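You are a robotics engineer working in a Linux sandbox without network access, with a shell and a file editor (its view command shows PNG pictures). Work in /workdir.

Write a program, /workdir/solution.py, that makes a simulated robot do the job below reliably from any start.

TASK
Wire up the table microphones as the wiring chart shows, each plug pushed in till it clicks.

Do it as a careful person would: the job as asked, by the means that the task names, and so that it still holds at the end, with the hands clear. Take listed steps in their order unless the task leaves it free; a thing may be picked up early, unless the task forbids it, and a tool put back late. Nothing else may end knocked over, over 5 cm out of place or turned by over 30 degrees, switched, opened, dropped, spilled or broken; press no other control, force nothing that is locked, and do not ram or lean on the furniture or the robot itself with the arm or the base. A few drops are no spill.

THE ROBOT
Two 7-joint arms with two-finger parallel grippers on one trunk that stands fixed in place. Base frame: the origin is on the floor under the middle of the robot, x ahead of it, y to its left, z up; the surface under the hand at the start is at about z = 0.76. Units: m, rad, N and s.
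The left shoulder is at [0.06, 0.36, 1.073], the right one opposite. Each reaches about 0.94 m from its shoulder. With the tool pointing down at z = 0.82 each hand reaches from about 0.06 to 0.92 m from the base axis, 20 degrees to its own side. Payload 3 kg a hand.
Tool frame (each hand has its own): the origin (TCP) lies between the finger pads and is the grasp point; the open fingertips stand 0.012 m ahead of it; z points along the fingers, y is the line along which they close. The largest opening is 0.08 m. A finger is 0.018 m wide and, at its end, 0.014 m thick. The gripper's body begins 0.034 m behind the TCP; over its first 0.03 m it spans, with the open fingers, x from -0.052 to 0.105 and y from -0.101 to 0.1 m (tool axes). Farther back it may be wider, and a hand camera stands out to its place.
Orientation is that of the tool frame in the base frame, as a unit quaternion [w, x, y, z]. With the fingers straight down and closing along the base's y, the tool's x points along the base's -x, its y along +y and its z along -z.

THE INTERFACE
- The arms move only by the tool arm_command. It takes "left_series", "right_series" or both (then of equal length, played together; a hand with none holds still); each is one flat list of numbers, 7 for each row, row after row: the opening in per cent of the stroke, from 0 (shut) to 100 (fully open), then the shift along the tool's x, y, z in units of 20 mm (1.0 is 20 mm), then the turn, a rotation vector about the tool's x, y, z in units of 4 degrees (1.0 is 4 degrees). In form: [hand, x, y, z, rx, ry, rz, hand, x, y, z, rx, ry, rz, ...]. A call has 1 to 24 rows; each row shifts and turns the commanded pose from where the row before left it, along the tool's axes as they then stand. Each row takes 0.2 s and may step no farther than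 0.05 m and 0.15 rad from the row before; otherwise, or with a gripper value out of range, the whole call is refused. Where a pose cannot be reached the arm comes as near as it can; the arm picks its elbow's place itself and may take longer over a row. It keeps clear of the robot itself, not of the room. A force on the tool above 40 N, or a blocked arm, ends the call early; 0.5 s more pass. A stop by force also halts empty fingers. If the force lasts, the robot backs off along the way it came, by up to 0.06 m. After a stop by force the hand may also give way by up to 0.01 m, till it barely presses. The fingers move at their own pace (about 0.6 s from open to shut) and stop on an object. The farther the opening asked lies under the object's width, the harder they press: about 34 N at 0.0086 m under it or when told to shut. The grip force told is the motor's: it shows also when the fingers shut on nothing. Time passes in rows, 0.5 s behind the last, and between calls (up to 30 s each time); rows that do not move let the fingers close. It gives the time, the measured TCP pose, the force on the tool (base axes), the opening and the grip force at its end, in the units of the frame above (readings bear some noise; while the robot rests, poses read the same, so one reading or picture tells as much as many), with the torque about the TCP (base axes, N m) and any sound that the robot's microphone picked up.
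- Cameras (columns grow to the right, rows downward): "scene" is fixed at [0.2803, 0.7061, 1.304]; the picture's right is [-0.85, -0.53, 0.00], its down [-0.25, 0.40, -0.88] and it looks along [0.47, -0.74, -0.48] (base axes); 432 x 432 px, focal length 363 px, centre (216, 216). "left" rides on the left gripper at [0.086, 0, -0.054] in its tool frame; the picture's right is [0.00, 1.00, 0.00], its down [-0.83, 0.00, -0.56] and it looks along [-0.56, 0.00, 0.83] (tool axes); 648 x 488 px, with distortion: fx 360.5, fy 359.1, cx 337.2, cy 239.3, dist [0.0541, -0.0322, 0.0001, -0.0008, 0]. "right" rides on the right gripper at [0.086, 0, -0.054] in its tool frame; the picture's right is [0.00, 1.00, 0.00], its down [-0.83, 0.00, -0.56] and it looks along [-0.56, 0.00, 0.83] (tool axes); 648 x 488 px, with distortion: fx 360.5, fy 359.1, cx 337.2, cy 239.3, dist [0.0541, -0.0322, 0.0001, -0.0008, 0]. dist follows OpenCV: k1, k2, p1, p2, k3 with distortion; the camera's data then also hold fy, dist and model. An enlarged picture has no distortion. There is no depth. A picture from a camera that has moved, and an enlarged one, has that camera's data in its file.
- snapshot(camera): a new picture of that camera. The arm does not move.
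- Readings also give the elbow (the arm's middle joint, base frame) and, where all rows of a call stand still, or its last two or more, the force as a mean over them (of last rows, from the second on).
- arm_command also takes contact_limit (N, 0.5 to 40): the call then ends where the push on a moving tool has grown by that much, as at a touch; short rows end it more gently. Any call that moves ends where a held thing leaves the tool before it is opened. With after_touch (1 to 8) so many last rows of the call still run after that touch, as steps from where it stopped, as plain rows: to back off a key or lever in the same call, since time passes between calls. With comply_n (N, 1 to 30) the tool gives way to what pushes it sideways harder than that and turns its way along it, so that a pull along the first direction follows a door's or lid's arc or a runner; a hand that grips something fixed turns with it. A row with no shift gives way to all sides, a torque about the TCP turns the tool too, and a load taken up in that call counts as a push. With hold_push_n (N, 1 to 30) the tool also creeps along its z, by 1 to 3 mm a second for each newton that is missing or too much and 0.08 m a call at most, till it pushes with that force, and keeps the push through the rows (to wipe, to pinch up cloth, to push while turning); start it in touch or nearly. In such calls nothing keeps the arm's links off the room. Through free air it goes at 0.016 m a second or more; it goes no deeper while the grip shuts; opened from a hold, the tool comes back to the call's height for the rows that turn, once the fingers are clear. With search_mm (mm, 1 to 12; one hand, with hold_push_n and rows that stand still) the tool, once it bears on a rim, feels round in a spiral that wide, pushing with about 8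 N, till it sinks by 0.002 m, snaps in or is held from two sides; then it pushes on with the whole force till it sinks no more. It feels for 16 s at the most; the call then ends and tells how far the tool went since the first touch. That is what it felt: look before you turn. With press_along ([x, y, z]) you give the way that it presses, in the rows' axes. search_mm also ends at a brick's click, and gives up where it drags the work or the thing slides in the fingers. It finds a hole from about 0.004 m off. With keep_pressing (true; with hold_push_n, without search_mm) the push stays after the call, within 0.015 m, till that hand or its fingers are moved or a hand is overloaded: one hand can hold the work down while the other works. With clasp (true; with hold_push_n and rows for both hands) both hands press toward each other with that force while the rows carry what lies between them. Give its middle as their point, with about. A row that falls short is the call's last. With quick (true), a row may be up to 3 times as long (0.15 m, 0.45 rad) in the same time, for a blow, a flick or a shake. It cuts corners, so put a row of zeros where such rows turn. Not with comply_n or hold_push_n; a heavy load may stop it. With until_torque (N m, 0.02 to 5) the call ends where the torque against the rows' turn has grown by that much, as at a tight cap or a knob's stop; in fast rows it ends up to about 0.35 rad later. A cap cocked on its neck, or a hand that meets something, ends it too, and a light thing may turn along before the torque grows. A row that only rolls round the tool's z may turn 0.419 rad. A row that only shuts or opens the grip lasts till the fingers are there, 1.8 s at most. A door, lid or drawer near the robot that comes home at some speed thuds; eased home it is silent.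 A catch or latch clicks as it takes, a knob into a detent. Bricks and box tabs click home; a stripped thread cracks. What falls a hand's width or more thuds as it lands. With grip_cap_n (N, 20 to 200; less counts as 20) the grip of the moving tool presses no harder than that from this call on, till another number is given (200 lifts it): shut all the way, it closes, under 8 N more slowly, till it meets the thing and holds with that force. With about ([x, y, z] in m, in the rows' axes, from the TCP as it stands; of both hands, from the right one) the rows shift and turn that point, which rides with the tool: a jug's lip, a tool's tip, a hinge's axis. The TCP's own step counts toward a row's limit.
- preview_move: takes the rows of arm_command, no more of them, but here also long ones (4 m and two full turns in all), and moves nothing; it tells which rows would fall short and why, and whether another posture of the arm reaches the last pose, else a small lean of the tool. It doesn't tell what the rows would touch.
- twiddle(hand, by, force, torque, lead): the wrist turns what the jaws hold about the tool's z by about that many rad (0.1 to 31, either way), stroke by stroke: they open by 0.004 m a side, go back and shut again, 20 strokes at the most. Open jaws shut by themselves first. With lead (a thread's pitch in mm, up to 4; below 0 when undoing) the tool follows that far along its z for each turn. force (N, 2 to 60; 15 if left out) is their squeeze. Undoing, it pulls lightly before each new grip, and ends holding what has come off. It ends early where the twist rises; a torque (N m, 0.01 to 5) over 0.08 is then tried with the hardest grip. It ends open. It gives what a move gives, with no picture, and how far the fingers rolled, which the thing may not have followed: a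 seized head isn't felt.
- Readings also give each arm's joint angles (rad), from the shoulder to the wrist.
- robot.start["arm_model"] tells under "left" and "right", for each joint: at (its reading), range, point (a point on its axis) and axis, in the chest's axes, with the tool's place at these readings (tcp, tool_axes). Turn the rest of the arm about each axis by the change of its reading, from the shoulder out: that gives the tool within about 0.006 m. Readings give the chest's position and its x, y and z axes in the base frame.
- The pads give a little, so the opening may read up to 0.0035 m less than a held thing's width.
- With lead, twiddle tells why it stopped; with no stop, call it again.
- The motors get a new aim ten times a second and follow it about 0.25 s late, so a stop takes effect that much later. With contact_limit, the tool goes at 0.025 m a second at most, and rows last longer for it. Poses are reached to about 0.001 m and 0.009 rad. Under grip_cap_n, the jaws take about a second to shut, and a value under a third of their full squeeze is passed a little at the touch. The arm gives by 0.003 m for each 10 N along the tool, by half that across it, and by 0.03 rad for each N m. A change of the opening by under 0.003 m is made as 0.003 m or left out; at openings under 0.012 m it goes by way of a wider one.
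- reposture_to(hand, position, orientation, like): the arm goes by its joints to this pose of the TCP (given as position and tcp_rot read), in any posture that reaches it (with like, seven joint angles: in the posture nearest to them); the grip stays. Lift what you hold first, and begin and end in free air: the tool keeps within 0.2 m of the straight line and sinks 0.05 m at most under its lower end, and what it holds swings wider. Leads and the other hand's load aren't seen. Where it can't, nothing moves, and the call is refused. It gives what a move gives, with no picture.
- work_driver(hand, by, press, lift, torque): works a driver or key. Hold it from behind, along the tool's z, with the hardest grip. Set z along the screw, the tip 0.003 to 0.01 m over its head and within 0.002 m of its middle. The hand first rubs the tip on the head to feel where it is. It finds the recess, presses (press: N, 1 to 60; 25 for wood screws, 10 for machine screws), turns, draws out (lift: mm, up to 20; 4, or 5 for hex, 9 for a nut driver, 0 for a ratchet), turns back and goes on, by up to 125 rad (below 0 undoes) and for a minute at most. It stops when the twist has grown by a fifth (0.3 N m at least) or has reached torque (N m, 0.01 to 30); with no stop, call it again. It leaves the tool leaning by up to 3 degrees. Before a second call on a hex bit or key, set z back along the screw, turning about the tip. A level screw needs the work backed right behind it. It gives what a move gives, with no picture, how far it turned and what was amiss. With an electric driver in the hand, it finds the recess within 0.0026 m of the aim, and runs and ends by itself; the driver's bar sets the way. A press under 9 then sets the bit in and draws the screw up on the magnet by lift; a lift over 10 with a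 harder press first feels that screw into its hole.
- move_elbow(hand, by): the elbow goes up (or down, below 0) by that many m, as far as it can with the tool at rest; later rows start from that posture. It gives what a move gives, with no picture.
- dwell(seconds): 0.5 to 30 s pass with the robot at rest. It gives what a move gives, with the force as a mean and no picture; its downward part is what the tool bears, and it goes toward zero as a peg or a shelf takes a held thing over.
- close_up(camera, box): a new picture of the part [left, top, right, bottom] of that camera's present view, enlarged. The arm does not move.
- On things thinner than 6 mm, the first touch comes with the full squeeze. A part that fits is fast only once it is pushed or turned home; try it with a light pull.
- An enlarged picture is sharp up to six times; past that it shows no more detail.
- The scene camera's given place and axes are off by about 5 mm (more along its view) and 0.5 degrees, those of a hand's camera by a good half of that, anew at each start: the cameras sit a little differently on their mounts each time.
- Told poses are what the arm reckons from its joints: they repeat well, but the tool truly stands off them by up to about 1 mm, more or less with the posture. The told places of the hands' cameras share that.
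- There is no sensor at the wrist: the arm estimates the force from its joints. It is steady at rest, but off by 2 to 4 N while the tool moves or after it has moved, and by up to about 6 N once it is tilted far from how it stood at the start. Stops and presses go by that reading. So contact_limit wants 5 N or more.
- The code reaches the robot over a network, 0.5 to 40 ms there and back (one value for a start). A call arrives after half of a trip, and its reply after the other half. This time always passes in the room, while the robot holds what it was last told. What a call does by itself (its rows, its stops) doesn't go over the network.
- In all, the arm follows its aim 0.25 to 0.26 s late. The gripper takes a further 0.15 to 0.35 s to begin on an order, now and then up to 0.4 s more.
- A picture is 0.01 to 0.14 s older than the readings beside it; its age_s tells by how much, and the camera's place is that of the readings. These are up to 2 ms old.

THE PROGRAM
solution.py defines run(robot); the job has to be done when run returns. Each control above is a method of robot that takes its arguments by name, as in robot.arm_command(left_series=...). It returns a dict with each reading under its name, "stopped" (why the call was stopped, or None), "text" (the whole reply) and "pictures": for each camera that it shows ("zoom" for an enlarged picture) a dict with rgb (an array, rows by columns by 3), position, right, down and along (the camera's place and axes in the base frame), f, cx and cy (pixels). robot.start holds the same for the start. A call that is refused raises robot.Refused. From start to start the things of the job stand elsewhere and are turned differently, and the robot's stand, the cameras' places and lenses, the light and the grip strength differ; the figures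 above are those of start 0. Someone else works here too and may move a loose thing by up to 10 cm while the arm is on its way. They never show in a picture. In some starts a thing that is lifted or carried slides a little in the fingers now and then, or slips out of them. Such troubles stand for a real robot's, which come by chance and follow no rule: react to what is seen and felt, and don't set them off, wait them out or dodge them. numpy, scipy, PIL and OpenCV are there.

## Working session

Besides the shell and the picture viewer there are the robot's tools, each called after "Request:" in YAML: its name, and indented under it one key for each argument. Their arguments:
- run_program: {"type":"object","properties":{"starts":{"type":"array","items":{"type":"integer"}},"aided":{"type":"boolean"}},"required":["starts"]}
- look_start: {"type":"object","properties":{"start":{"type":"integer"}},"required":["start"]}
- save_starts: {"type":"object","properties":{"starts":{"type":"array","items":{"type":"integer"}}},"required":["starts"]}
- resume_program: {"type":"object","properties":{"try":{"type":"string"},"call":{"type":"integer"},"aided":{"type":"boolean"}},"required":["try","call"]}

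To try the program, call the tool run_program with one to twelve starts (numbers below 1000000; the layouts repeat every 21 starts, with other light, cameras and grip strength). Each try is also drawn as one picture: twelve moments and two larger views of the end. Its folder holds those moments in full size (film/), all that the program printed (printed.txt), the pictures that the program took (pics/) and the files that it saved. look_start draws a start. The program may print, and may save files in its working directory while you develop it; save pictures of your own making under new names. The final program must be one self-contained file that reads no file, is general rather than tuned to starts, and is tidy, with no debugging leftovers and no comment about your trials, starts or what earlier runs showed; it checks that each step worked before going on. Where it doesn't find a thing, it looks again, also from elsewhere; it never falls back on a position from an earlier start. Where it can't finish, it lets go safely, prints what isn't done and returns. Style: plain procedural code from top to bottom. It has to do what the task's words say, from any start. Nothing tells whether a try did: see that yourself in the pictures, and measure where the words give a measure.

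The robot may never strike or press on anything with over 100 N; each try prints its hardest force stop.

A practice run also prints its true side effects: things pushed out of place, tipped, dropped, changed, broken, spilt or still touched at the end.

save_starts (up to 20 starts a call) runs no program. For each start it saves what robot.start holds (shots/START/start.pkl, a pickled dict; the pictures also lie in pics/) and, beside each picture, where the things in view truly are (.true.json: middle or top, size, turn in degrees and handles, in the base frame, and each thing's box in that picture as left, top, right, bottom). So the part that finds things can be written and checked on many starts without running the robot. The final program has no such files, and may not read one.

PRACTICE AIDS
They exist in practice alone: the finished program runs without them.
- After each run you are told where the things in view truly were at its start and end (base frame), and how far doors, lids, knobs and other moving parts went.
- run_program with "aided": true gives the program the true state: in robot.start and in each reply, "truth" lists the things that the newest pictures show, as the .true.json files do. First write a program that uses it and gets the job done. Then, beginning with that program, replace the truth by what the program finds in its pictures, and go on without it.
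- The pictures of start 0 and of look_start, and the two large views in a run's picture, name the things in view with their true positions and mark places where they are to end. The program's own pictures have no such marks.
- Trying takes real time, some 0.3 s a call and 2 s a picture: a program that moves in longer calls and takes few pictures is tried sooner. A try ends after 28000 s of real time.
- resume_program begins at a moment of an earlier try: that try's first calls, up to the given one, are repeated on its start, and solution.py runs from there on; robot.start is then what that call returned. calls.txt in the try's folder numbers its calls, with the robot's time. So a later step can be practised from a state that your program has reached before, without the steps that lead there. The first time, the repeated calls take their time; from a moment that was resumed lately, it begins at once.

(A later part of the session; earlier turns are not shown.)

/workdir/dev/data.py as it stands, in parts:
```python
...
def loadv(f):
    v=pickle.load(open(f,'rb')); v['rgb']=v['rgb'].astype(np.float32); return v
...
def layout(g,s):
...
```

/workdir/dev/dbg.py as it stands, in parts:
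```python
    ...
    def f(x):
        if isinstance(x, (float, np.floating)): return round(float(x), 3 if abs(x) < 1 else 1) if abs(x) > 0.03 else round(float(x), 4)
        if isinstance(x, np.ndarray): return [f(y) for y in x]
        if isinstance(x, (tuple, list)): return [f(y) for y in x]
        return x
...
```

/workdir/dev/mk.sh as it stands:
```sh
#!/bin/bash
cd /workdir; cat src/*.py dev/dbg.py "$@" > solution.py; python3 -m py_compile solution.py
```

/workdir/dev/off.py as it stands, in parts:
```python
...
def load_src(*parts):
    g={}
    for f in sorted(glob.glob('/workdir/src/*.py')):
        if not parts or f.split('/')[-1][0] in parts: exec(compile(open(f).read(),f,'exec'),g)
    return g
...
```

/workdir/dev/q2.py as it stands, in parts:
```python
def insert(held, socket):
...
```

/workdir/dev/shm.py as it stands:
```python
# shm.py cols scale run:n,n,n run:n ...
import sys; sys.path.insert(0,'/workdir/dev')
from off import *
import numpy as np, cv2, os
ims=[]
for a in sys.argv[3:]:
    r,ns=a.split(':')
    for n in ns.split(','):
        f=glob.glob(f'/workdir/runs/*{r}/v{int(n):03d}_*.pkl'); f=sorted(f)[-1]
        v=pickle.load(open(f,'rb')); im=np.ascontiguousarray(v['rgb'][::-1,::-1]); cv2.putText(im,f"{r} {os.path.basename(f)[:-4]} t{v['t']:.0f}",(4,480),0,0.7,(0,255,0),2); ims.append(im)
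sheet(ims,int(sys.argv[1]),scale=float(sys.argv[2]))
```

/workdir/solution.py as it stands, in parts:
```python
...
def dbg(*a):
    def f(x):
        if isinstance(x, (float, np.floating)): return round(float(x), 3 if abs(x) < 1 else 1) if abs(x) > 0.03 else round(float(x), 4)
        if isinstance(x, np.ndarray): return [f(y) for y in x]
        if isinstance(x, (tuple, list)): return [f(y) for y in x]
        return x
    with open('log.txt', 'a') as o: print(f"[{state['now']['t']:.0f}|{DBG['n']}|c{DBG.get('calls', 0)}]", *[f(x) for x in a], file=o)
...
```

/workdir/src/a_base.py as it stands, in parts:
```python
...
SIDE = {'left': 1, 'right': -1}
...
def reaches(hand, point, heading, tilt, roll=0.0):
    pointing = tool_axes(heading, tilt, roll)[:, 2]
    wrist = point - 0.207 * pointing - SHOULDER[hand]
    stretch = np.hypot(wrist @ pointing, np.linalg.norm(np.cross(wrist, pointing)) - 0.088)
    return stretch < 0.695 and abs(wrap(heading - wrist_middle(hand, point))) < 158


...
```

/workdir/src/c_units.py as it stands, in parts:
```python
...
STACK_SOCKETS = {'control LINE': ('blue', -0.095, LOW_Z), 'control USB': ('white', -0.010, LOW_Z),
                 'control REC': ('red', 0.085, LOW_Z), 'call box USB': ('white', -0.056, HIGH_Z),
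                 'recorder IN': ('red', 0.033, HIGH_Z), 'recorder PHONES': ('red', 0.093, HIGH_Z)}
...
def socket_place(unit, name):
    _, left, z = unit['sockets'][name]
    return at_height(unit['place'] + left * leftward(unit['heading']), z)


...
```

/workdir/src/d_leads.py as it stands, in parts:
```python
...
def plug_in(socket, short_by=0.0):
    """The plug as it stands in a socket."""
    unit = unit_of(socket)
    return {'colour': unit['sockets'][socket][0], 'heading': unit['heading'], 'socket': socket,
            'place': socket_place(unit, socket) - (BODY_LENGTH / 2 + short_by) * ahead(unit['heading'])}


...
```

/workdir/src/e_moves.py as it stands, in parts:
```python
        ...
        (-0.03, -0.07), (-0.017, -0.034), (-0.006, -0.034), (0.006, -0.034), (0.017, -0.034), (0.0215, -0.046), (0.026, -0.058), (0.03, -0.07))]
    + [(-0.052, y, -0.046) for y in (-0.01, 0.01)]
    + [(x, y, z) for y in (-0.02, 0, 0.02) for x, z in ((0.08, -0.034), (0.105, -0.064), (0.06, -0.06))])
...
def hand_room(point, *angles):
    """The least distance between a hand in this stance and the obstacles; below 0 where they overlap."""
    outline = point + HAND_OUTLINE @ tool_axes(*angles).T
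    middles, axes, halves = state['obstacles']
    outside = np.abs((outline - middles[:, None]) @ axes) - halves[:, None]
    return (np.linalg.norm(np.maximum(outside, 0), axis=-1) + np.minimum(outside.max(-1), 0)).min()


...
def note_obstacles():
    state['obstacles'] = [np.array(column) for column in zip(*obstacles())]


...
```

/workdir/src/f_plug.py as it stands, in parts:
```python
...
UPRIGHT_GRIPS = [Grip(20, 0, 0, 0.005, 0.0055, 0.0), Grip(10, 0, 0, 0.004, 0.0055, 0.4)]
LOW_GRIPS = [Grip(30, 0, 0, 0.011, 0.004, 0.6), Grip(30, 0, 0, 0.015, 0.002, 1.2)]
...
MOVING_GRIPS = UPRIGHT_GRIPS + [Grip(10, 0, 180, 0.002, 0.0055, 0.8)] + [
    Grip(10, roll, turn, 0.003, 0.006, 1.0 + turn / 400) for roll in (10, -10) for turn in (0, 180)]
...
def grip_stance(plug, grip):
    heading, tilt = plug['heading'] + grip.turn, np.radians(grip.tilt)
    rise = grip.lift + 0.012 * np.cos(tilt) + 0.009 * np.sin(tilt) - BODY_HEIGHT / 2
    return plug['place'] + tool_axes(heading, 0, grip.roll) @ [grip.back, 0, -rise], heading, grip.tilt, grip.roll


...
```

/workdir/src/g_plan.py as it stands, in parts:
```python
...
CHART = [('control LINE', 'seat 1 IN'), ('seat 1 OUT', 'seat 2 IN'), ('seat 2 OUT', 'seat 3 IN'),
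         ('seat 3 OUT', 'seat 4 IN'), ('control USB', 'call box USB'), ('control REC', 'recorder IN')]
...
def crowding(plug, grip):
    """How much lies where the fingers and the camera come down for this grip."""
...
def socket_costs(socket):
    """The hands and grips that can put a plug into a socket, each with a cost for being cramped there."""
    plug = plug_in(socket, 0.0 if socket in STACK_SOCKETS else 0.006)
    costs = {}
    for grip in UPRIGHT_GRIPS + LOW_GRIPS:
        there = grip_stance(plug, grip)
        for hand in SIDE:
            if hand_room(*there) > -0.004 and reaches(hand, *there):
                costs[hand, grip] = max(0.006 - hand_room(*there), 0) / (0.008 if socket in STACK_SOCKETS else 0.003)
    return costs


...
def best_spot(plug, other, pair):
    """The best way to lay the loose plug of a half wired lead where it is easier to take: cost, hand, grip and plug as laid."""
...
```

View /workdir/v/ends.png

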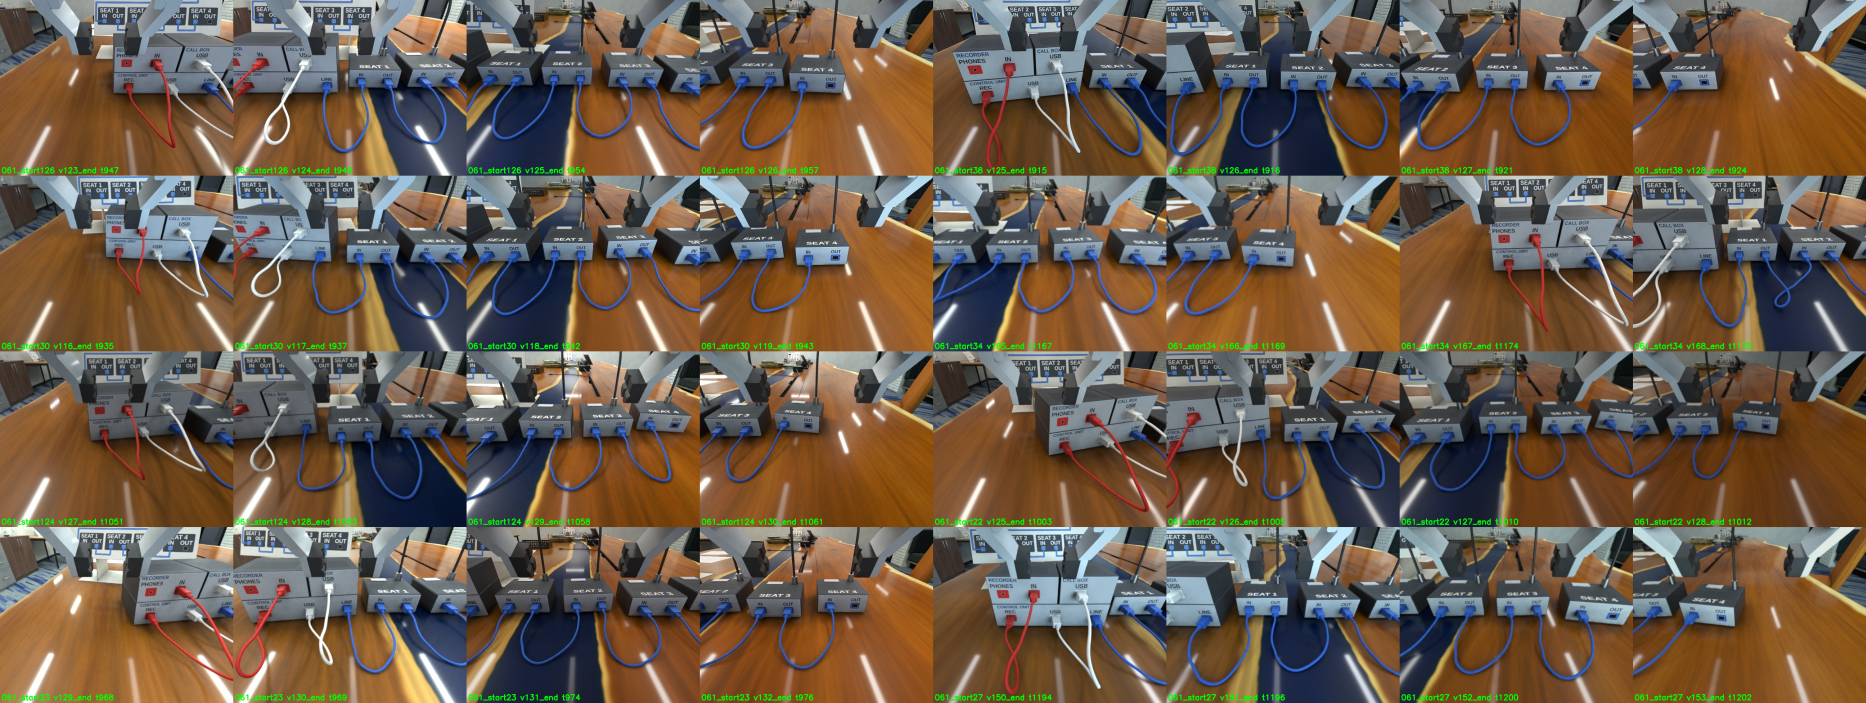

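View /workdir/v/a.png

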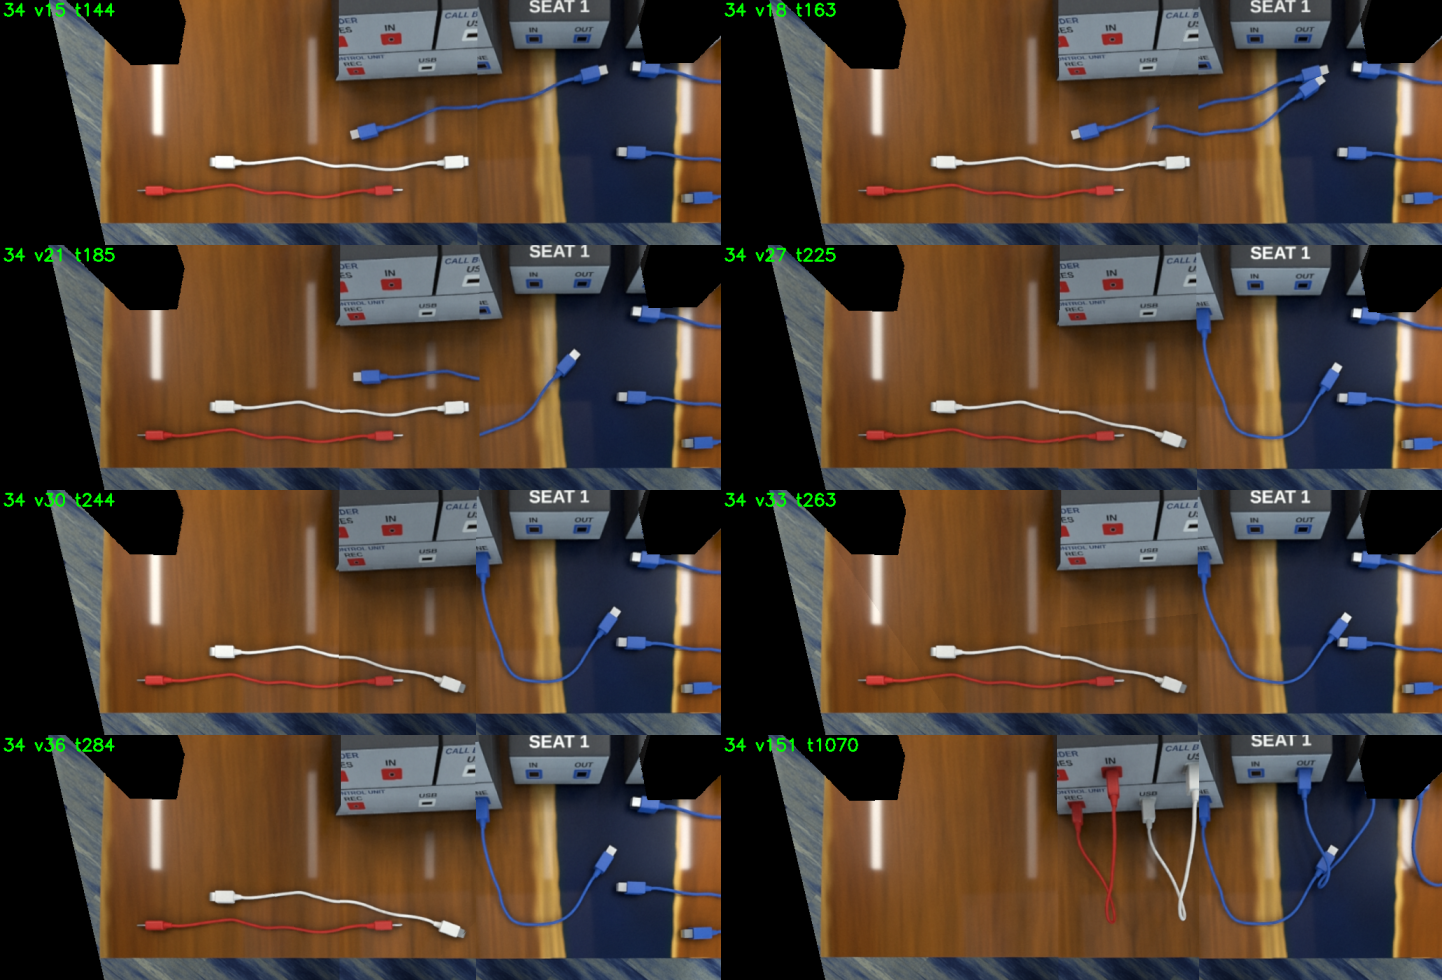

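```bash
cd /workdir && grep -E "SCAN|STEP" runs/061_start34/log.txt | sed -n 5,24p | cut -c1-220; cat dev/data.py | head -50; ls dev/*.py | tr '\n' ' '
```

```text
[144|15|c63] SCAN ['control LINE', 'seat 1 IN'] [] 2 2 [[2, 34, 0], [2, 34, 0], [2, 34, 0]]
[144|15|c63]  STEP rake c15 L 0.75,0.03 > 0.70,0.02 of [[15.3, 'rake'], [15.7, 'rake']]
[163|18|c73] SCAN ['control LINE', 'seat 1 IN'] [] 2 2 [[3, 33, 0], [2, 34, 0], [2, 34, 0]]
[163|18|c73]  STEP rake c18 L 0.70,0.10 > 0.61,0.11 of [[18.4, 'rake'], [19.9, 'lead'], [25.1, 'rake']]
[185|21|c83] SCAN ['control LINE', 'seat 1 IN'] [] 2 2 [[3, 33, 0], [3, 33, 0], [3, 33, 0]]
[185|21|c83]  STEP LINE L30 c13 @0.67,0.25,48 of [[13.5, 'g_up'], [14.5, 'g_up'], [22.8, 'lead'], [22.8, 'rake'], [24.4, 'rake']]
[225|27|c115] SCAN ['control LINE', 'seat 1 IN'] ['control LINE'] 2 2 [[5, 25, 0], [2, 34, 0], [3, 33, 0]]
[225|27|c115]  STEP rake c19 L 0.62,-0.08 > 0.65,-0.03 of [[19.1, 'rake']]
[244|30|c125] SCAN ['control LINE', 'seat 1 IN'] ['control LINE'] 2 2 [[4, 24, 0], [1, 35, 0], [3, 33, 0]]
[244|30|c125]  STEP rake c19 L 0.64,-0.04 > 0.62,-0.08 of [[18.7, 'rake']]
[263|33|c135] SCAN ['control LINE', 'seat 1 IN'] ['control LINE'] 2 2 [[5, 26, 0], [2, 34, 0], [2, 34, 0]]
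[263|33|c135]  STEP rake c21 L 0.60,-0.08 > 0.64,-0.04 of [[21.1, 'rake']]
[284|36|c145] SCAN ['control LINE', 'seat 1 IN'] ['control LINE'] 2 2 [[5, 26, 0], [2, 34, 0], [2, 34, 0]]
[306|44|c162] SCAN ['control LINE', 'seat 1 IN'] ['control LINE'] 2 2 [[5, 49, 0], [2, 52, 0], [3, 51, 0]]
[330|52|c179] SCAN ['control LINE', 'seat 1 IN'] ['control LINE'] 2 2 [[5, 67, 0], [2, 70, 0], [2, 70, 0]]
[348|57|c190] SCAN ['seat 1 OUT', 'seat 2 IN'] [] 2 2 [[2, 34, 0], [1, 35, 0], [1, 35, 0]]
[348|57|c190]  STEP hoist blue c4 0.64,-0.45,-93 R20 > 0.64,-0.85,-90 of [[4.2, 'lead']]
[400|63|c218] SCAN ['seat 1 OUT', 'seat 2 IN'] [] 2 2 [[2, 34, 0], [2, 34, 0], [2, 34, 0]]
[400|63|c218]  STEP hoist blue c11 0.73,-0.47,-93 R10rt > 0.69,-0.62,-90 of [[10.7, 'lead'], [16.5, 'rake'], [44.9, 'rake']]
[472|69|c247] SCAN ['seat 1 OUT', 'seat 2 IN'] [] 2 2 [[1, 35, 0], [3, 33, 0], [2, 34, 0]]
import sys,os; sys.path.insert(0,'/workdir/dev')
from off import *
import numpy as np, cv2
def loadv(f):
    v=pickle.load(open(f,'rb')); v['rgb']=v['rgb'].astype(np.float32); return v
def true_plugs(g,truth):
    out=[]; k=-1
    for t in truth or []:
        if 'lead' in t['name']: k+=1
        elif 'plug' in t['name']:
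            c=t['name'].split()[0]; h=t['yaw']+90
            out.append({'colour':c,'heading':h,'tilt':t['tilt'],'lead':k,'place':np.array(t['centre'])-g['ahead'](h)*(g['TIP_LENGTH'][c]-g['BOOT_LENGTH'])/2})
    return out
def layout(g,s):
    f=f'/workdir/dev/cache/l{s}.pkl'
    if not os.path.exists(f):
        os.makedirs('/workdir/dev/cache',exist_ok=True)
        if s<10:
            import t_units; V=t_units.prep(s); gg=t_units.g
            units=gg['find_units']([v for n,v in V.items() if n[0]=='u' or 'right' in n]); over=[v for n,v in V.items() if n[0]=='o']; allv=list(V.values())
        else:
            allv=[loadv(x) for x in sorted(glob.glob(f'/workdir/runs/025_start{s}/v*.pkl'))]; over=allv[4:]; units=allv[-1]['units']; gg=g
        if units:
            for u in units.values(): gg['fit_unit'](u,allv)
        plugs=[]
        for v in over:
            for p in true_plugs(g,v['truth']):
                if not any(np.linalg.norm(p['place']-q['place'])<0.004 for q in plugs): plugs.append(p)
        pickle.dump((over,units,plugs),open(f,'wb'))
    return pickle.load(open(f,'rb'))
dev/charts.py dev/data.py dev/dbg.py dev/e1.py dev/e2.py dev/e3.py dev/e4.py dev/e4lib.py dev/e5.py dev/e6.py dev/e7.py dev/e8.py dev/f1.py dev/f2.py dev/f3.py dev/g1.py dev/g2.py dev/g3.py dev/lg.py dev/lib0.py dev/lib1.py dev/maps.py dev/maps2.py dev/mont.py dev/off.py dev/ortho.py dev/p1.py dev/p10.py dev/p11.py dev/p12.py dev/p2.py dev/p3.py dev/p4.py dev/p5.py dev/p6.py dev/p7.py dev/p8.py dev/p9.py dev/q1.py dev/q2.py dev/q3.py dev/q4.py dev/q5.py dev/r1.py dev/r2.py dev/r20.py dev/r21.py dev/r22.py dev/r23.py dev/rlib.py dev/sh.py dev/shm.py dev/stack.py dev/t_all.py dev/t_along.py dev/t_draw.py dev/t_empty.py dev/t_ends.py dev/t_ends2.py dev/t_face.py dev/t_false.py dev/t_follow.py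 dev/t_held.py dev/t_hover.py dev/t_labels.py dev/t_land.py dev/t_leads.py dev/t_lev.py dev/t_ortho.py dev/t_plan.py dev/t_room.py dev/t_room2.py dev/t_side.py dev/t_sim.py dev/t_step.py dev/t_u2.py dev/t_units.py dev/t_wide.py dev/t_zoomheld.py 
```

```bash
cd /workdir && cat > dev/plan_at.py <<'EOF'
# from plan_at import *; own = at('061_start34', 27, 0)
import sys,re; sys.path.insert(0,'/workdir/dev')
from data import *
g=load_src(); g['dbg']=lambda *a:None; S=g['state']; globals().update({k:v for k,v in g.items() if not k.startswith('__') and k!='g'})
np.set_printoptions(precision=3,suppress=True,linewidth=200)
def at(run,n,pair,misses=0):
    fs={int(f.split('/')[-1][1:4]):f for f in glob.glob(f'/workdir/runs/{run}/v*.pkl')}
    V=[]; k=n
    while k in fs and fs[k].endswith('_over.pkl') and len(V)<5:
        v=loadv(fs[k]); k-=1
        if V and (v['hand']!=V[0]['hand'] or V[-1]['t']-v['t']>5): break
        V.append(v)
    S.update(V[0]['state']); S.update(units=V[0]['units'],wired=V[0]['wired'],snags=0); S['failed']=[(p,x and g['Grip'](*x)) for p,x in S['failed']]
    g['note_obstacles'](); S['table']=g['map_table']([g['mark_colours'](v) for v in V])
    S['allowed']={s:g['socket_costs'](s) for ss in g['CHART'] for s in ss}
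    return g['sort_leads'](g['CHART'][pair],misses)
EOF
cd dev && python3 - <<'EOF'
from plan_at import *
own=at('061_start34',27,0); print(own['plugs']); print(S['allowed']['seat 1 IN'])
plug=own['plugs'][1]
for grip in MOVING_GRIPS+LOW_GRIPS:
    th=grip_stance(plug,grip); print(grip, round(hand_room(*th),4), [reaches(h,*th) for h in SIDE], round(crowding(plug,grip),1))
print({k:(u['place'],u['heading']) for k,u in S['units'].items()})
print(best_spot(plug,own['plugs'][0],CHART[0]))
EOF
```

```text
({'colour': 'blue', 'heading': np.float64(2.693442320995074), 'socket': 'control LINE', 'place': array([0.753, 0.087, 0.784])}, {'colour': 'blue', 'place': array([ 0.679, -0.09 ,  0.766]), 'heading': np.float64(-33.0), 'fit': np.float64(0.9638796267757737)})
{}
Grip(tilt=20, roll=0, turn=0, back=0.005, lift=0.0055, dislike=0.0) 0.0663 [np.True_, np.True_] 6.7
Grip(tilt=10, roll=0, turn=0, back=0.004, lift=0.0055, dislike=0.4) 0.0614 [np.True_, np.True_] 6.7
Grip(tilt=10, roll=0, turn=180, back=0.002, lift=0.0055, dislike=0.8) 0.0154 [np.False_, np.True_] 6.7
Grip(tilt=10, roll=10, turn=0, back=0.003, lift=0.006, dislike=1.0) 0.0679 [np.True_, np.True_] 6.3
Grip(tilt=10, roll=10, turn=180, back=0.003, lift=0.006, dislike=1.45) 0.0081 [np.False_, np.True_] 6.3
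Grip(tilt=10, roll=-10, turn=0, back=0.003, lift=0.006, dislike=1.0) 0.0522 [np.True_, np.True_] 6.3
Grip(tilt=10, roll=-10, turn=180, back=0.003, lift=0.006, dislike=1.45) 0.0212 [np.False_, np.True_] 6.3
Grip(tilt=30, roll=0, turn=0, back=0.011, lift=0.004, dislike=0.6) 0.0637 [np.True_, np.True_] 8.4
Grip(tilt=30, roll=0, turn=0, back=0.015, lift=0.002, dislike=1.2) 0.0633 [np.True_, np.True_] 8.4
{'stack': (array([0.762, 0.183, 0.76 ]), np.float64(2.693442320995074)), 'seat 1': (array([ 0.801, -0.015,  0.76 ]), np.float64(-3.5825681813723422)), 'seat 2': (array([ 0.801, -0.173,  0.76 ]), np.float64(0.8366318124507564)), 'seat 3': (array([ 0.805, -0.335,  0.76 ]), np.float64(5.560000117870368)), 'seat 4': (array([ 0.785, -0.497,  0.76 ]), np.float64(-7.327778302438778))}
(inf, None)
```

```bash
cd /workdir/dev && python3 - <<'EOF'
from plan_at import *
def rooms(sock):
    plug = plug_in(sock, 0.0 if sock in STACK_SOCKETS else 0.006)
    return ' '.join('%5.1f'%(1000*hand_room(*grip_stance(plug,gr))) for gr in UPRIGHT_GRIPS+LOW_GRIPS)
for n in (21,27,151,160):
    v=loadv(glob.glob(f'/workdir/runs/061_start34/v{n:03d}*')[0]); S.update(units=v['units'],wired=v['wired']); note_obstacles(); print(n,rooms('seat 1 IN'),S['units']['stack']['place'],S['units']['stack']['heading'],S['units']['seat 1']['place'],S['units']['seat 1']['heading'])
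for s in range(20):
    U=layout(g,s)[1]; S.update(units=U,wired=[]); note_obstacles(); a=rooms('seat 1 IN'); S['wired']=['control LINE']; note_obstacles(); b=rooms('seat 1 IN'); S['wired']=['seat 1 IN']; note_obstacles()
    print(s,a,'|',b,'|',rooms('control LINE'),'|',rooms('seat 1 OUT'), '%.0f %.0f'%(U['stack']['heading'],U['seat 1']['heading']), 1000*(socket_place(U['seat 1'],'seat 1 IN')-socket_place(U['stack'],'control LINE'))[:2].round(3))
EOF
```

```text
21 -24.4 -31.9 -11.9  -7.9 [0.762 0.183 0.76 ] 2.943442320995074 [ 0.801 -0.015  0.76 ] -3.5825681813723422
27 -25.5 -32.9 -12.9  -8.9 [0.762 0.183 0.76 ] 2.693442320995074 [ 0.801 -0.015  0.76 ] -3.5825681813723422
151 -11.8 -19.3  -2.4  -1.3 [0.762 0.183 0.76 ] 3.193442320995074 [ 0.799 -0.015  0.76 ] 0.6674318186276578
160 -15.4 -22.9  -2.8  -1.2 [0.762 0.183 0.76 ] 3.193442320995074 [ 0.804 -0.016  0.76 ] 1.1674318186276578
0   1.4  -6.1  14.0  18.0 |   1.4  -6.1  14.0  18.0 | -15.1 -23.3   2.0   6.0 |  11.4  12.1  16.2  20.2 0 -0 [ 17. -81.]
1  11.4  12.1  16.2  20.2 |  11.4  12.1  16.2  20.2 | -15.1 -23.3   2.0   6.0 |  11.4  12.1  16.2  20.2 16 5 [-13. -87.]
2   2.5  -5.0  15.0  18.9 |   2.5  -5.0  15.0  18.9 | -15.1 -23.3   2.0   6.0 |  11.4  12.1  16.2  20.2 8 0 [ 14. -79.]
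3  11.4   3.7  16.2  20.2 |  11.4   3.7  16.2  20.2 | -15.1 -23.3   2.0   6.0 |  11.4  12.1  16.2  20.2 1 0 [  1. -75.]
4   1.5  -6.0  14.0  17.6 |   1.5  -6.0  14.0  17.6 | -15.1 -23.3   2.0   6.0 |  10.1   6.6  16.2  20.2 5 -1 [ 14. -71.]
5  11.4   8.3  16.2  20.2 |  11.4   8.3  16.2  20.2 | -15.1 -23.3   2.0   6.0 |  11.4  12.1  16.2  20.2 1 -4 [-10. -94.]
6 -12.5 -19.7  -0.2   3.8 | -12.5 -19.7  -0.2   3.8 | -15.1 -23.3   2.0   6.0 |  11.4  12.1  16.2  18.3 -0 1 [ 33. -81.]
7  11.4  12.1  16.2  20.2 |  11.4  12.1  16.2  20.2 | -15.1 -23.3   2.0   6.0 |   9.2   8.8  10.8  12.3 10 0 [-12. -97.]
8  11.4  12.1  16.2  20.2 |  11.4  12.1  16.2  20.2 | -15.1 -23.3  -2.7  -4.7 |  11.4  12.1  16.2  20.2 20 -1 [-29. -99.]
9  11.4   9.6  16.2  20.2 |  11.4   9.6  16.2  20.2 | -15.1 -23.3   2.0   6.0 |  11.4  12.1  16.2  20.2 -5 -1 [ -7. -95.]
10  -1.3  -8.8  11.3  15.3 |  -1.3  -8.8  11.3  15.3 | -15.1 -23.3   2.0   6.0 |  11.4  12.1  16.2  20.2 2 -1 [ 18. -91.]
11  11.4   3.5  16.2  20.2 |  11.4   3.5  16.2  20.2 | -15.1 -23.3   2.0   6.0 |  11.4  12.1  16.2  20.2 17 -1 [ -1. -95.]
12  11.4   8.1  16.2  20.2 |  11.4   8.1  16.2  20.2 | -15.1 -23.3   2.0   6.0 |  11.4  12.1  16.2  20.2 10 0 [ -2. -99.]
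13 -16.1 -23.6  -3.5   0.5 | -16.1 -23.6  -3.5   0.5 | -15.1 -23.3   2.0   6.0 |   6.9   6.8   6.8   7.2 2 0 [ 35. -71.]
14  11.4  12.1  16.2  20.2 |  11.4  12.1  16.2  20.2 | -15.1 -23.3   2.0   6.0 |  11.4  12.1  16.2  20.2 3 -1 [-14. -98.]
15  11.4  12.1  16.2  20.2 |  11.4  12.1  16.2  20.2 | -15.1 -23.3   2.0   6.0 |  11.4  12.1  16.2  20.2 5 3 [ -7. -92.]
16  -7.8 -15.2   4.8   8.8 |  -7.8 -15.2   4.8   8.8 | -15.1 -23.3   2.0   6.0 |  11.4  12.1  16.2  20.2 4 1 [ 29. -97.]
17  -4.6 -12.0   7.8  11.7 |  -4.6 -12.0   7.8  11.7 | -15.1 -23.3   2.0   6.0 |  11.4  12.1  16.2  20.2 11 -0 [ 19. -79.]
18  -1.6  -9.1  10.9  14.9 |  -1.6  -9.1  10.9  14.9 | -15.1 -23.3   2.0   6.0 |  11.4  12.1  16.2  20.2 6 -0 [ 20. -90.]
19  11.4  12.1  16.2  20.2 |  11.4  12.1  16.2  20.2 | -15.1 -23.3  -2.7  -1.8 |  11.4  12.1  16.2  20.2 9 4 [-47. -89.]
```

```bash
cd /workdir && awk -F'[][|]' '$2>=128 && $2<=176' runs/061_start23/log.txt | cut -c1-200; grep -l FOLLOW runs/0[456]*/log.txt; python3 dev/shm.py 3 0.8 061_start23:17,18,19; cp v/a.png v/b.png; python3 dev/maps2.py 2 0.7 061_start23:15,22
```

```text
[128|15|c68] SCAN ['control LINE', 'seat 1 IN'] [] 2 2 [[2, 34, 0], [2, 34, 0], [3, 33, 0]]
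[128|15|c68]  STEP S1 IN L30 c13 @0.70,-0.10,-90 of [[13.0, 'g_up'], [18.6, 'rake'], [19.3, 'rake'], [22.2, 'lead']]
[136|16|c70]   socket seat 1 IN left moved [-2.2, 1.0] turned -0.5
[141|17|c72]   hover left blue fit 0.398 [-0.83, 3.2] -0.922
[143|17|c74]    stopped left stopped in row 3 (left hand): the force on the tool changed by as much as was asked; the commanded pose now lies on the row's line, as far along as th [[0.697, -0.091, 0.7
[143|17|c74]   landed 15.4
[147|17|c77]   UNWIND left [-0.042, 1.0, 0.822, 1.4, -0.325, 0.689, -0.974] [[0.697, -0.091, 0.9], -91.2, 29.4, 1.1]
[156|18|c81]   hover left blue fit 0.442 [-0.091, -1.6] -0.137
[158|18|c83]    stopped left stopped in row 3 (left hand): the force on the tool changed by as much as was asked; the commanded pose now lies on the row's line, as far along as th [[0.697, -0.092, 0.7
[158|18|c83]   landed 15.6
[164|19|c88]   hover left blue fit 0.434 [0.341, 0.342] 0.198
[165|19|c89]    stopped left stopped in row 3 (left hand): the force on the tool passed its limit at 40 N (the readings are from after the stop); the commanded pose is now the mea [[0.698, -0.092, 0.8
[166|19|c90]    stopped left stopped in row 3 (left hand): the force on the tool changed by as much as was asked; the commanded pose now lies on the row's line, as far along as th [[0.698, -0.092, 0.8
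[166|19|c90]   landed 22.3
[176|22|c99] SCAN ['control LINE', 'seat 1 IN'] [] 2 2 [[2, 34, 0], [3, 33, 0], [3, 33, 0]]
[176|22|c99]  STEP rake c16 L 0.71,-0.05 > 0.66,-0.06 of [[15.9, 'rake'], [19.0, 'rake'], [28.8, 'lead']]
runs/045_start73/log.txt
runs/047_start108/log.txt
runs/050_start100/log.txt
runs/050_start132/log.txt
runs/057_start114/log.txt
runs/057_start143/log.txt
```

View /workdir/v/b.png

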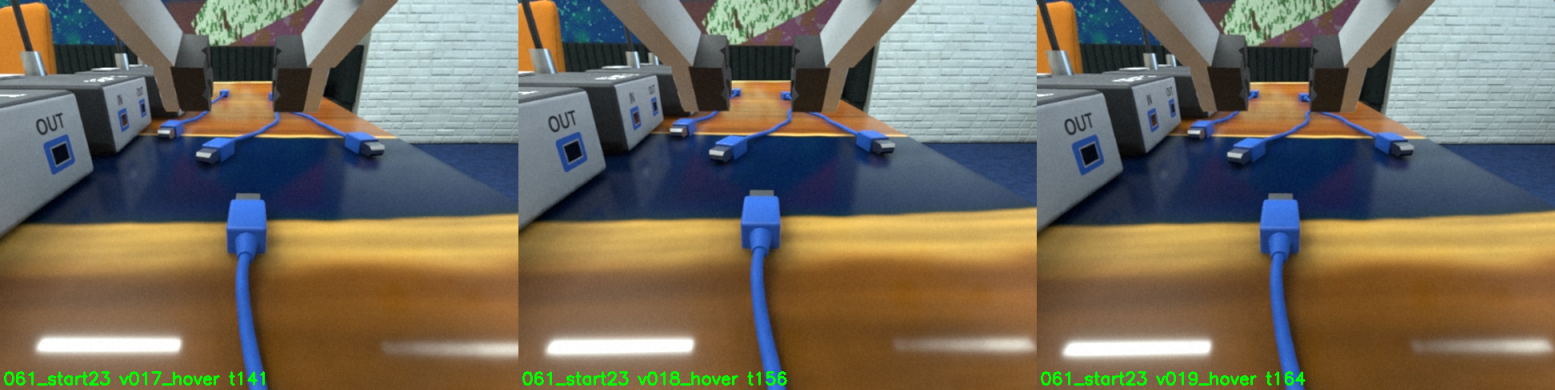

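View /workdir/v/a.png

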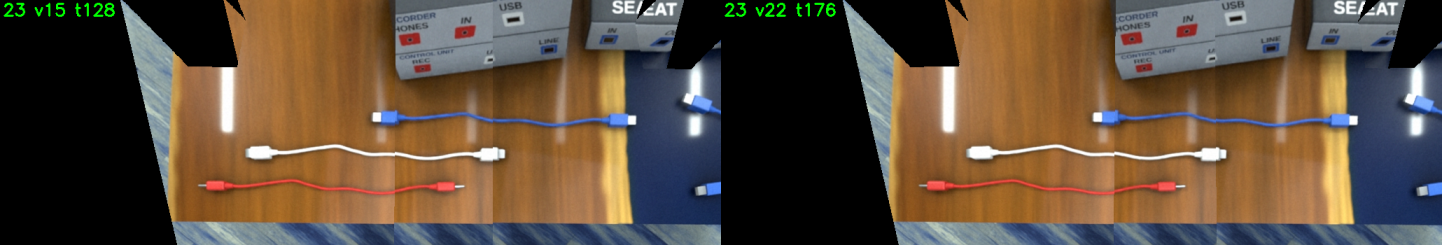

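```bash
cd /workdir/dev && grep -h "landed" ../runs/05[07]_*/log.txt ../runs/061*/log.txt | wc -l; grep "landed" ../runs/05[07]_*/log.txt ../runs/061*/log.txt | cut -c9-80; python3 - <<'EOF'
from plan_at import *
v=loadv(glob.glob(f'/workdir/runs/061_start23/v017*')[0]); S.update(units=v['units'],wired=v['wired']); note_obstacles()
H=g['HAND_OUTLINE']
print(S['units']['stack']['place'],S['units']['stack']['heading'], v['tool'][0])
for zz in (-0.07,-0.085,-0.10,-0.115):
    g['HAND_OUTLINE']=np.vstack([H,[(x,y,z) for x in (-0.03,0.03) for y in np.linspace(-0.101,0.101,15) for z in np.linspace(-0.07,zz,5)]])
    print(zz,[round(1000*hand_room(np.array([0.697,-0.092,z]),-91.2,30,0),1) for z in (0.78,0.795,0.802,0.81,0.83)])
EOF
```

```text
29
050_start85/log.txt:[193|27|c123]   landed 7.4
050_start86/log.txt:[205|30|c123]   landed 9.1
050_start86/log.txt:[213|31|c130]   landed 8.8
057_start105/log.txt:[533|74|c348]   landed 2.4
057_start105/log.txt:[540|75|c355]   landed 2.4
057_start143/log.txt:[146|24|c85]   landed 8.9
057_start143/log.txt:[153|25|c92]   landed 9.0
057_start143/log.txt:[161|26|c99]   landed 9.0
057_start143/log.txt:[1013|190|c772]   landed 69.6
057_start143/log.txt:[1020|191|c779]   landed 65.4
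057_start143/log.txt:[1026|192|c786]   landed 68.8
057_start143/log.txt:[1056|207|c824]   landed 84.7
057_start143/log.txt:[1063|208|c832]   landed 72.2
057_start143/log.txt:[1070|209|c840]   landed 68.2
057_start143/log.txt:[1498|450|c1375]   landed 65.8
057_start143/log.txt:[1504|451|c1382]   landed 69.1
057_start143/log.txt:[1511|452|c1389]   landed 76.1
057_start143/log.txt:[1540|467|c1427]   landed 94.5
057_start143/log.txt:[1548|468|c1435]   landed 85.5
057_start143/log.txt:[1555|469|c1443]   landed 75.7
057_start143/log.txt:[1750|565|c1671]   landed 67.0
057_start143/log.txt:[1757|566|c1678]   landed 65.9
057_start143/log.txt:[1763|567|c1685]   landed 70.8
057_start153/log.txt:[607|90|c408]   landed 5.0
057_start153/log.txt:[615|91|c415]   landed 5.4
061_start23/log.txt:[143|17|c74]   landed 15.4
061_start23/log.txt:[158|18|c83]   landed 15.6
061_start23/log.txt:[166|19|c90]   landed 22.3
061_start34/log.txt:[1082|153|c710]   landed 9.0
[0.772 0.091 0.76 ] 7.563695159933209 [ 0.699 -0.093  0.828]
-0.07 [np.float64(1.8), np.float64(2.4), np.float64(4.3), np.float64(4.3), np.float64(4.6)]
-0.085 [np.float64(-2.9), np.float64(-2.9), np.float64(-2.9), np.float64(-2.9), np.float64(4.6)]
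-0.1 [np.float64(-10.3), np.float64(-7.4), np.float64(-6.6), np.float64(-2.9), np.float64(4.6)]
-0.115 [np.float64(-12.2), np.float64(-6.6), np.float64(-6.6), np.float64(-1.1), np.float64(4.6)]
```

```bash
cd /workdir && grep -A2 FOLLOW runs/047_start108/log.txt runs/050_start100/log.txt runs/057_start114/log.txt runs/050_start132/log.txt | cut -c6-170 | head -20; echo; grep -h "hover" runs/04[67]_*/log.txt runs/05[07]_*/log.txt runs/061*/log.txt | awk '{print $6}' | sort -n | awk '{a[NR]=$1} END{print NR, a[1],a[2],a[3],a[4],a[5],a[6],a[8],a[10],a[15],a[20],a[30],a[int(NR/2)]}'; grep "hover" runs/04[67]_*/log.txt runs/05[07]_*/log.txt runs/061*/log.txt | awk '$6<0.3' | cut -c6-120 | head -30
```

```text
047_start108/log.txt:[874|123|c690]   FOLLOW recorder IN [[0.047, 0.063, 0.0], [0.033, 0.0048, 0.0]]
047_start108/log.txt-[876|124|c692]   socket recorder IN left moved [1.6, -1.0] turned -13.5
047_start108/log.txt-[880|125|c694]   hover left red fit 0.53 [-1.0, -6.5] 1.8

050_start100/log.txt:[1047|124|c632]   FOLLOW recorder IN [[0.03, 0.066, 0.0], [0.0243, 0.0059, 0.0]]
050_start100/log.txt-[1049|125|c634]   socket recorder IN left moved [-0.0079, 0.43] turned -8.8
050_start100/log.txt-[1054|126|c636]   hover left red fit 0.469 [0.437, -4.7] 1.6

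057_start114/log.txt:[877|125|c630]   FOLLOW seat 3 OUT [[0.0273, -0.03, 0.0]]
057_start114/log.txt-[879|126|c632]   socket seat 3 OUT right moved [-1.4, 0.093] turned 18.2
057_start114/log.txt-[882|127|c634]   hover right blue fit 0.63 [-4.1, 0.486] -0.093

050_start132/log.txt:[1305|162|c874]   FOLLOW recorder IN [[0.049, 0.061, 0.0], [0.035, 0.0025, 0.0]]
050_start132/log.txt-[1306|163|c876]   socket recorder IN left moved [2.4, 0.362] turned -14.5
050_start132/log.txt-[1309|164|c878]   hover left red fit 0.537 [-3.5, -2.4] 2.1

761 0.0 0.0 0.0 0.0032 0.046 0.061 0.102 0.141 0.175 0.246 0.358 0.541
046_start90/log.txt:[1068|198|c861]   hover left white fit 0.061 [15.0, 3.9] -0.402
047_start101/log.txt:[1071|180|c820]   hover left white fit 0.175 [-1.0, -5.2] -1.1
047_start101/log.txt:[1132|202|c868]   hover left white fit 0.147 [-2.1, 15.4] -0.254
047_start101/log.txt:[1611|354|c1253]   hover left white fit 0.102 [9.1, -6.4] -6.3
047_start101/log.txt:[1901|452|c1475]   hover left white fit 0.089 [-7.4, 8.4] 6.7
047_start101/log.txt:[2022|494|c1568]   hover left white fit 0.166 [10.9, 3.5] 11.7
047_start111/log.txt:[1044|200|c785]   hover left white fit 0.0032 [3.1, -3.0] 4.5
057_start114/log.txt:[1632|321|c1222]   hover right blue fit 0.0 [8.5, -2.3] 0.102
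057_start114/log.txt:[1751|364|c1319]   hover right blue fit 0.046 [-9.3, -4.2] 1.2
057_start123/log.txt:[66|12|c40]   hover left white fit 0.155 [-0.842, 1.4] -0.395
057_start123/log.txt:[84|16|c49]   hover left white fit 0.148 [10.7, -6.2] -2.7
057_start123/log.txt:[162|27|c90]   hover left white fit 0.177 [-1.5, 0.726] -0.668
057_start143/log.txt:[1141|245|c926]   hover left red fit 0.0 [7.6, -0.857] -0.457
057_start143/log.txt:[1173|267|c972]   hover left red fit 0.221 [-10.8, -4.7] 13.2
057_start143/log.txt:[1196|281|c1002]   hover left red fit 0.263 [9.8, 0.653] 13.9
057_start143/log.txt:[1334|350|c1158]   hover left red fit 0.0 [4.3, 1.6] 9.8
057_start143/log.txt:[1370|372|c1204]   hover left red fit 0.261 [-2.3, 12.9] -4.6
057_start143/log.txt:[1401|394|c1250]   hover left red fit 0.229 [-3.8, -14.0] -4.0
057_start143/log.txt:[1412|402|c1268]   hover left red fit 0.127 [15.4, -2.2] -8.0
057_start143/log.txt:[1445|424|c1314]   hover left red fit 0.246 [1.0, 8.9] 4.7
057_start143/log.txt:[1716|551|c1632]   hover left red fit 0.242 [13.1, -3.2] -3.5
057_start143/log.txt:[1822|593|c1754]   hover left red fit 0.262 [-6.5, 9.8] -12.1
061_start34/log.txt:[1088|154|c715]   hover left blue fit 0.141 [-2.7, 3.0] 11.0
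```

```bash
cd /workdir && grep -c "LAY DOWN" runs/05[07]_*/log.txt runs/061*/log.txt | grep -v ":0"; python3 - <<'EOF'
def sub(f, a, b):
    s = open(f).read(); assert s.count(a) == 1, (f, a, s.count(a)); open(f, 'w').write(s.replace(a, b))
sub('src/g_plan.py', """    costs = {}
    for grip in UPRIGHT_GRIPS + LOW_GRIPS:
        there = grip_stance(plug, grip)
        for hand in SIDE:
            if hand_room(*there) > -0.004 and reaches(hand, *there):
                costs[hand, grip] = max(0.006 - hand_room(*there), 0) / (0.008 if socket in STACK_SOCKETS else 0.003)
    return costs
""", """    rooms = {(hand, grip): hand_room(*grip_stance(plug, grip)) for hand, grip in product(SIDE, UPRIGHT_GRIPS + LOW_GRIPS)
             if reaches(hand, *grip_stance(plug, grip))}
    least = min(max(rooms.values(), default=0), -0.004)
    return {way: np.clip(0.006 - room, 0, 0.01) / (0.008 if socket in STACK_SOCKETS else 0.003)
            for way, room in rooms.items() if room >= least}
""")
sub('src/e_moves.py', """    + [(-0.052, y, -0.046)""", """    + [(x, y, z) for x in (-0.03, 0, 0.03) for y in (-0.101, -0.088, 0.088, 0.101) for z in (-0.085, -0.10)]
    + [(-0.052, y, -0.046)""")
EOF
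cat > dev/strip.py <<'EOF'
# strip.py : builds the final solution.py from src/ without the debugging statements
import ast, glob, re
src = ''.join(open(f).read() for f in sorted(glob.glob('/workdir/src/*.py')))
out = []
for line in src.split('\n'):
    t = line.strip()
    if re.match(r"(for \w+ in \w+: )?dbg(_\w+)?\(", t) or t == 'was = dict(unit)':
        continue
    out.append(line)
text = '\n'.join(out)
assert 'dbg' not in text, [l for l in out if 'dbg' in l]
ast.parse(text)
open('/workdir/solution.py', 'w').write(text)
print(len(out), 'lines; longest', max(map(len, out)))
EOF
python3 dev/strip.py; python3 -m pyflakes solution.py 2>&1 | head; dev/mk.sh
```

```text
runs/050_start92/log.txt:1
runs/057_start114/log.txt:11
1620 lines; longest 144
python3.13: No module named pyflakes
```

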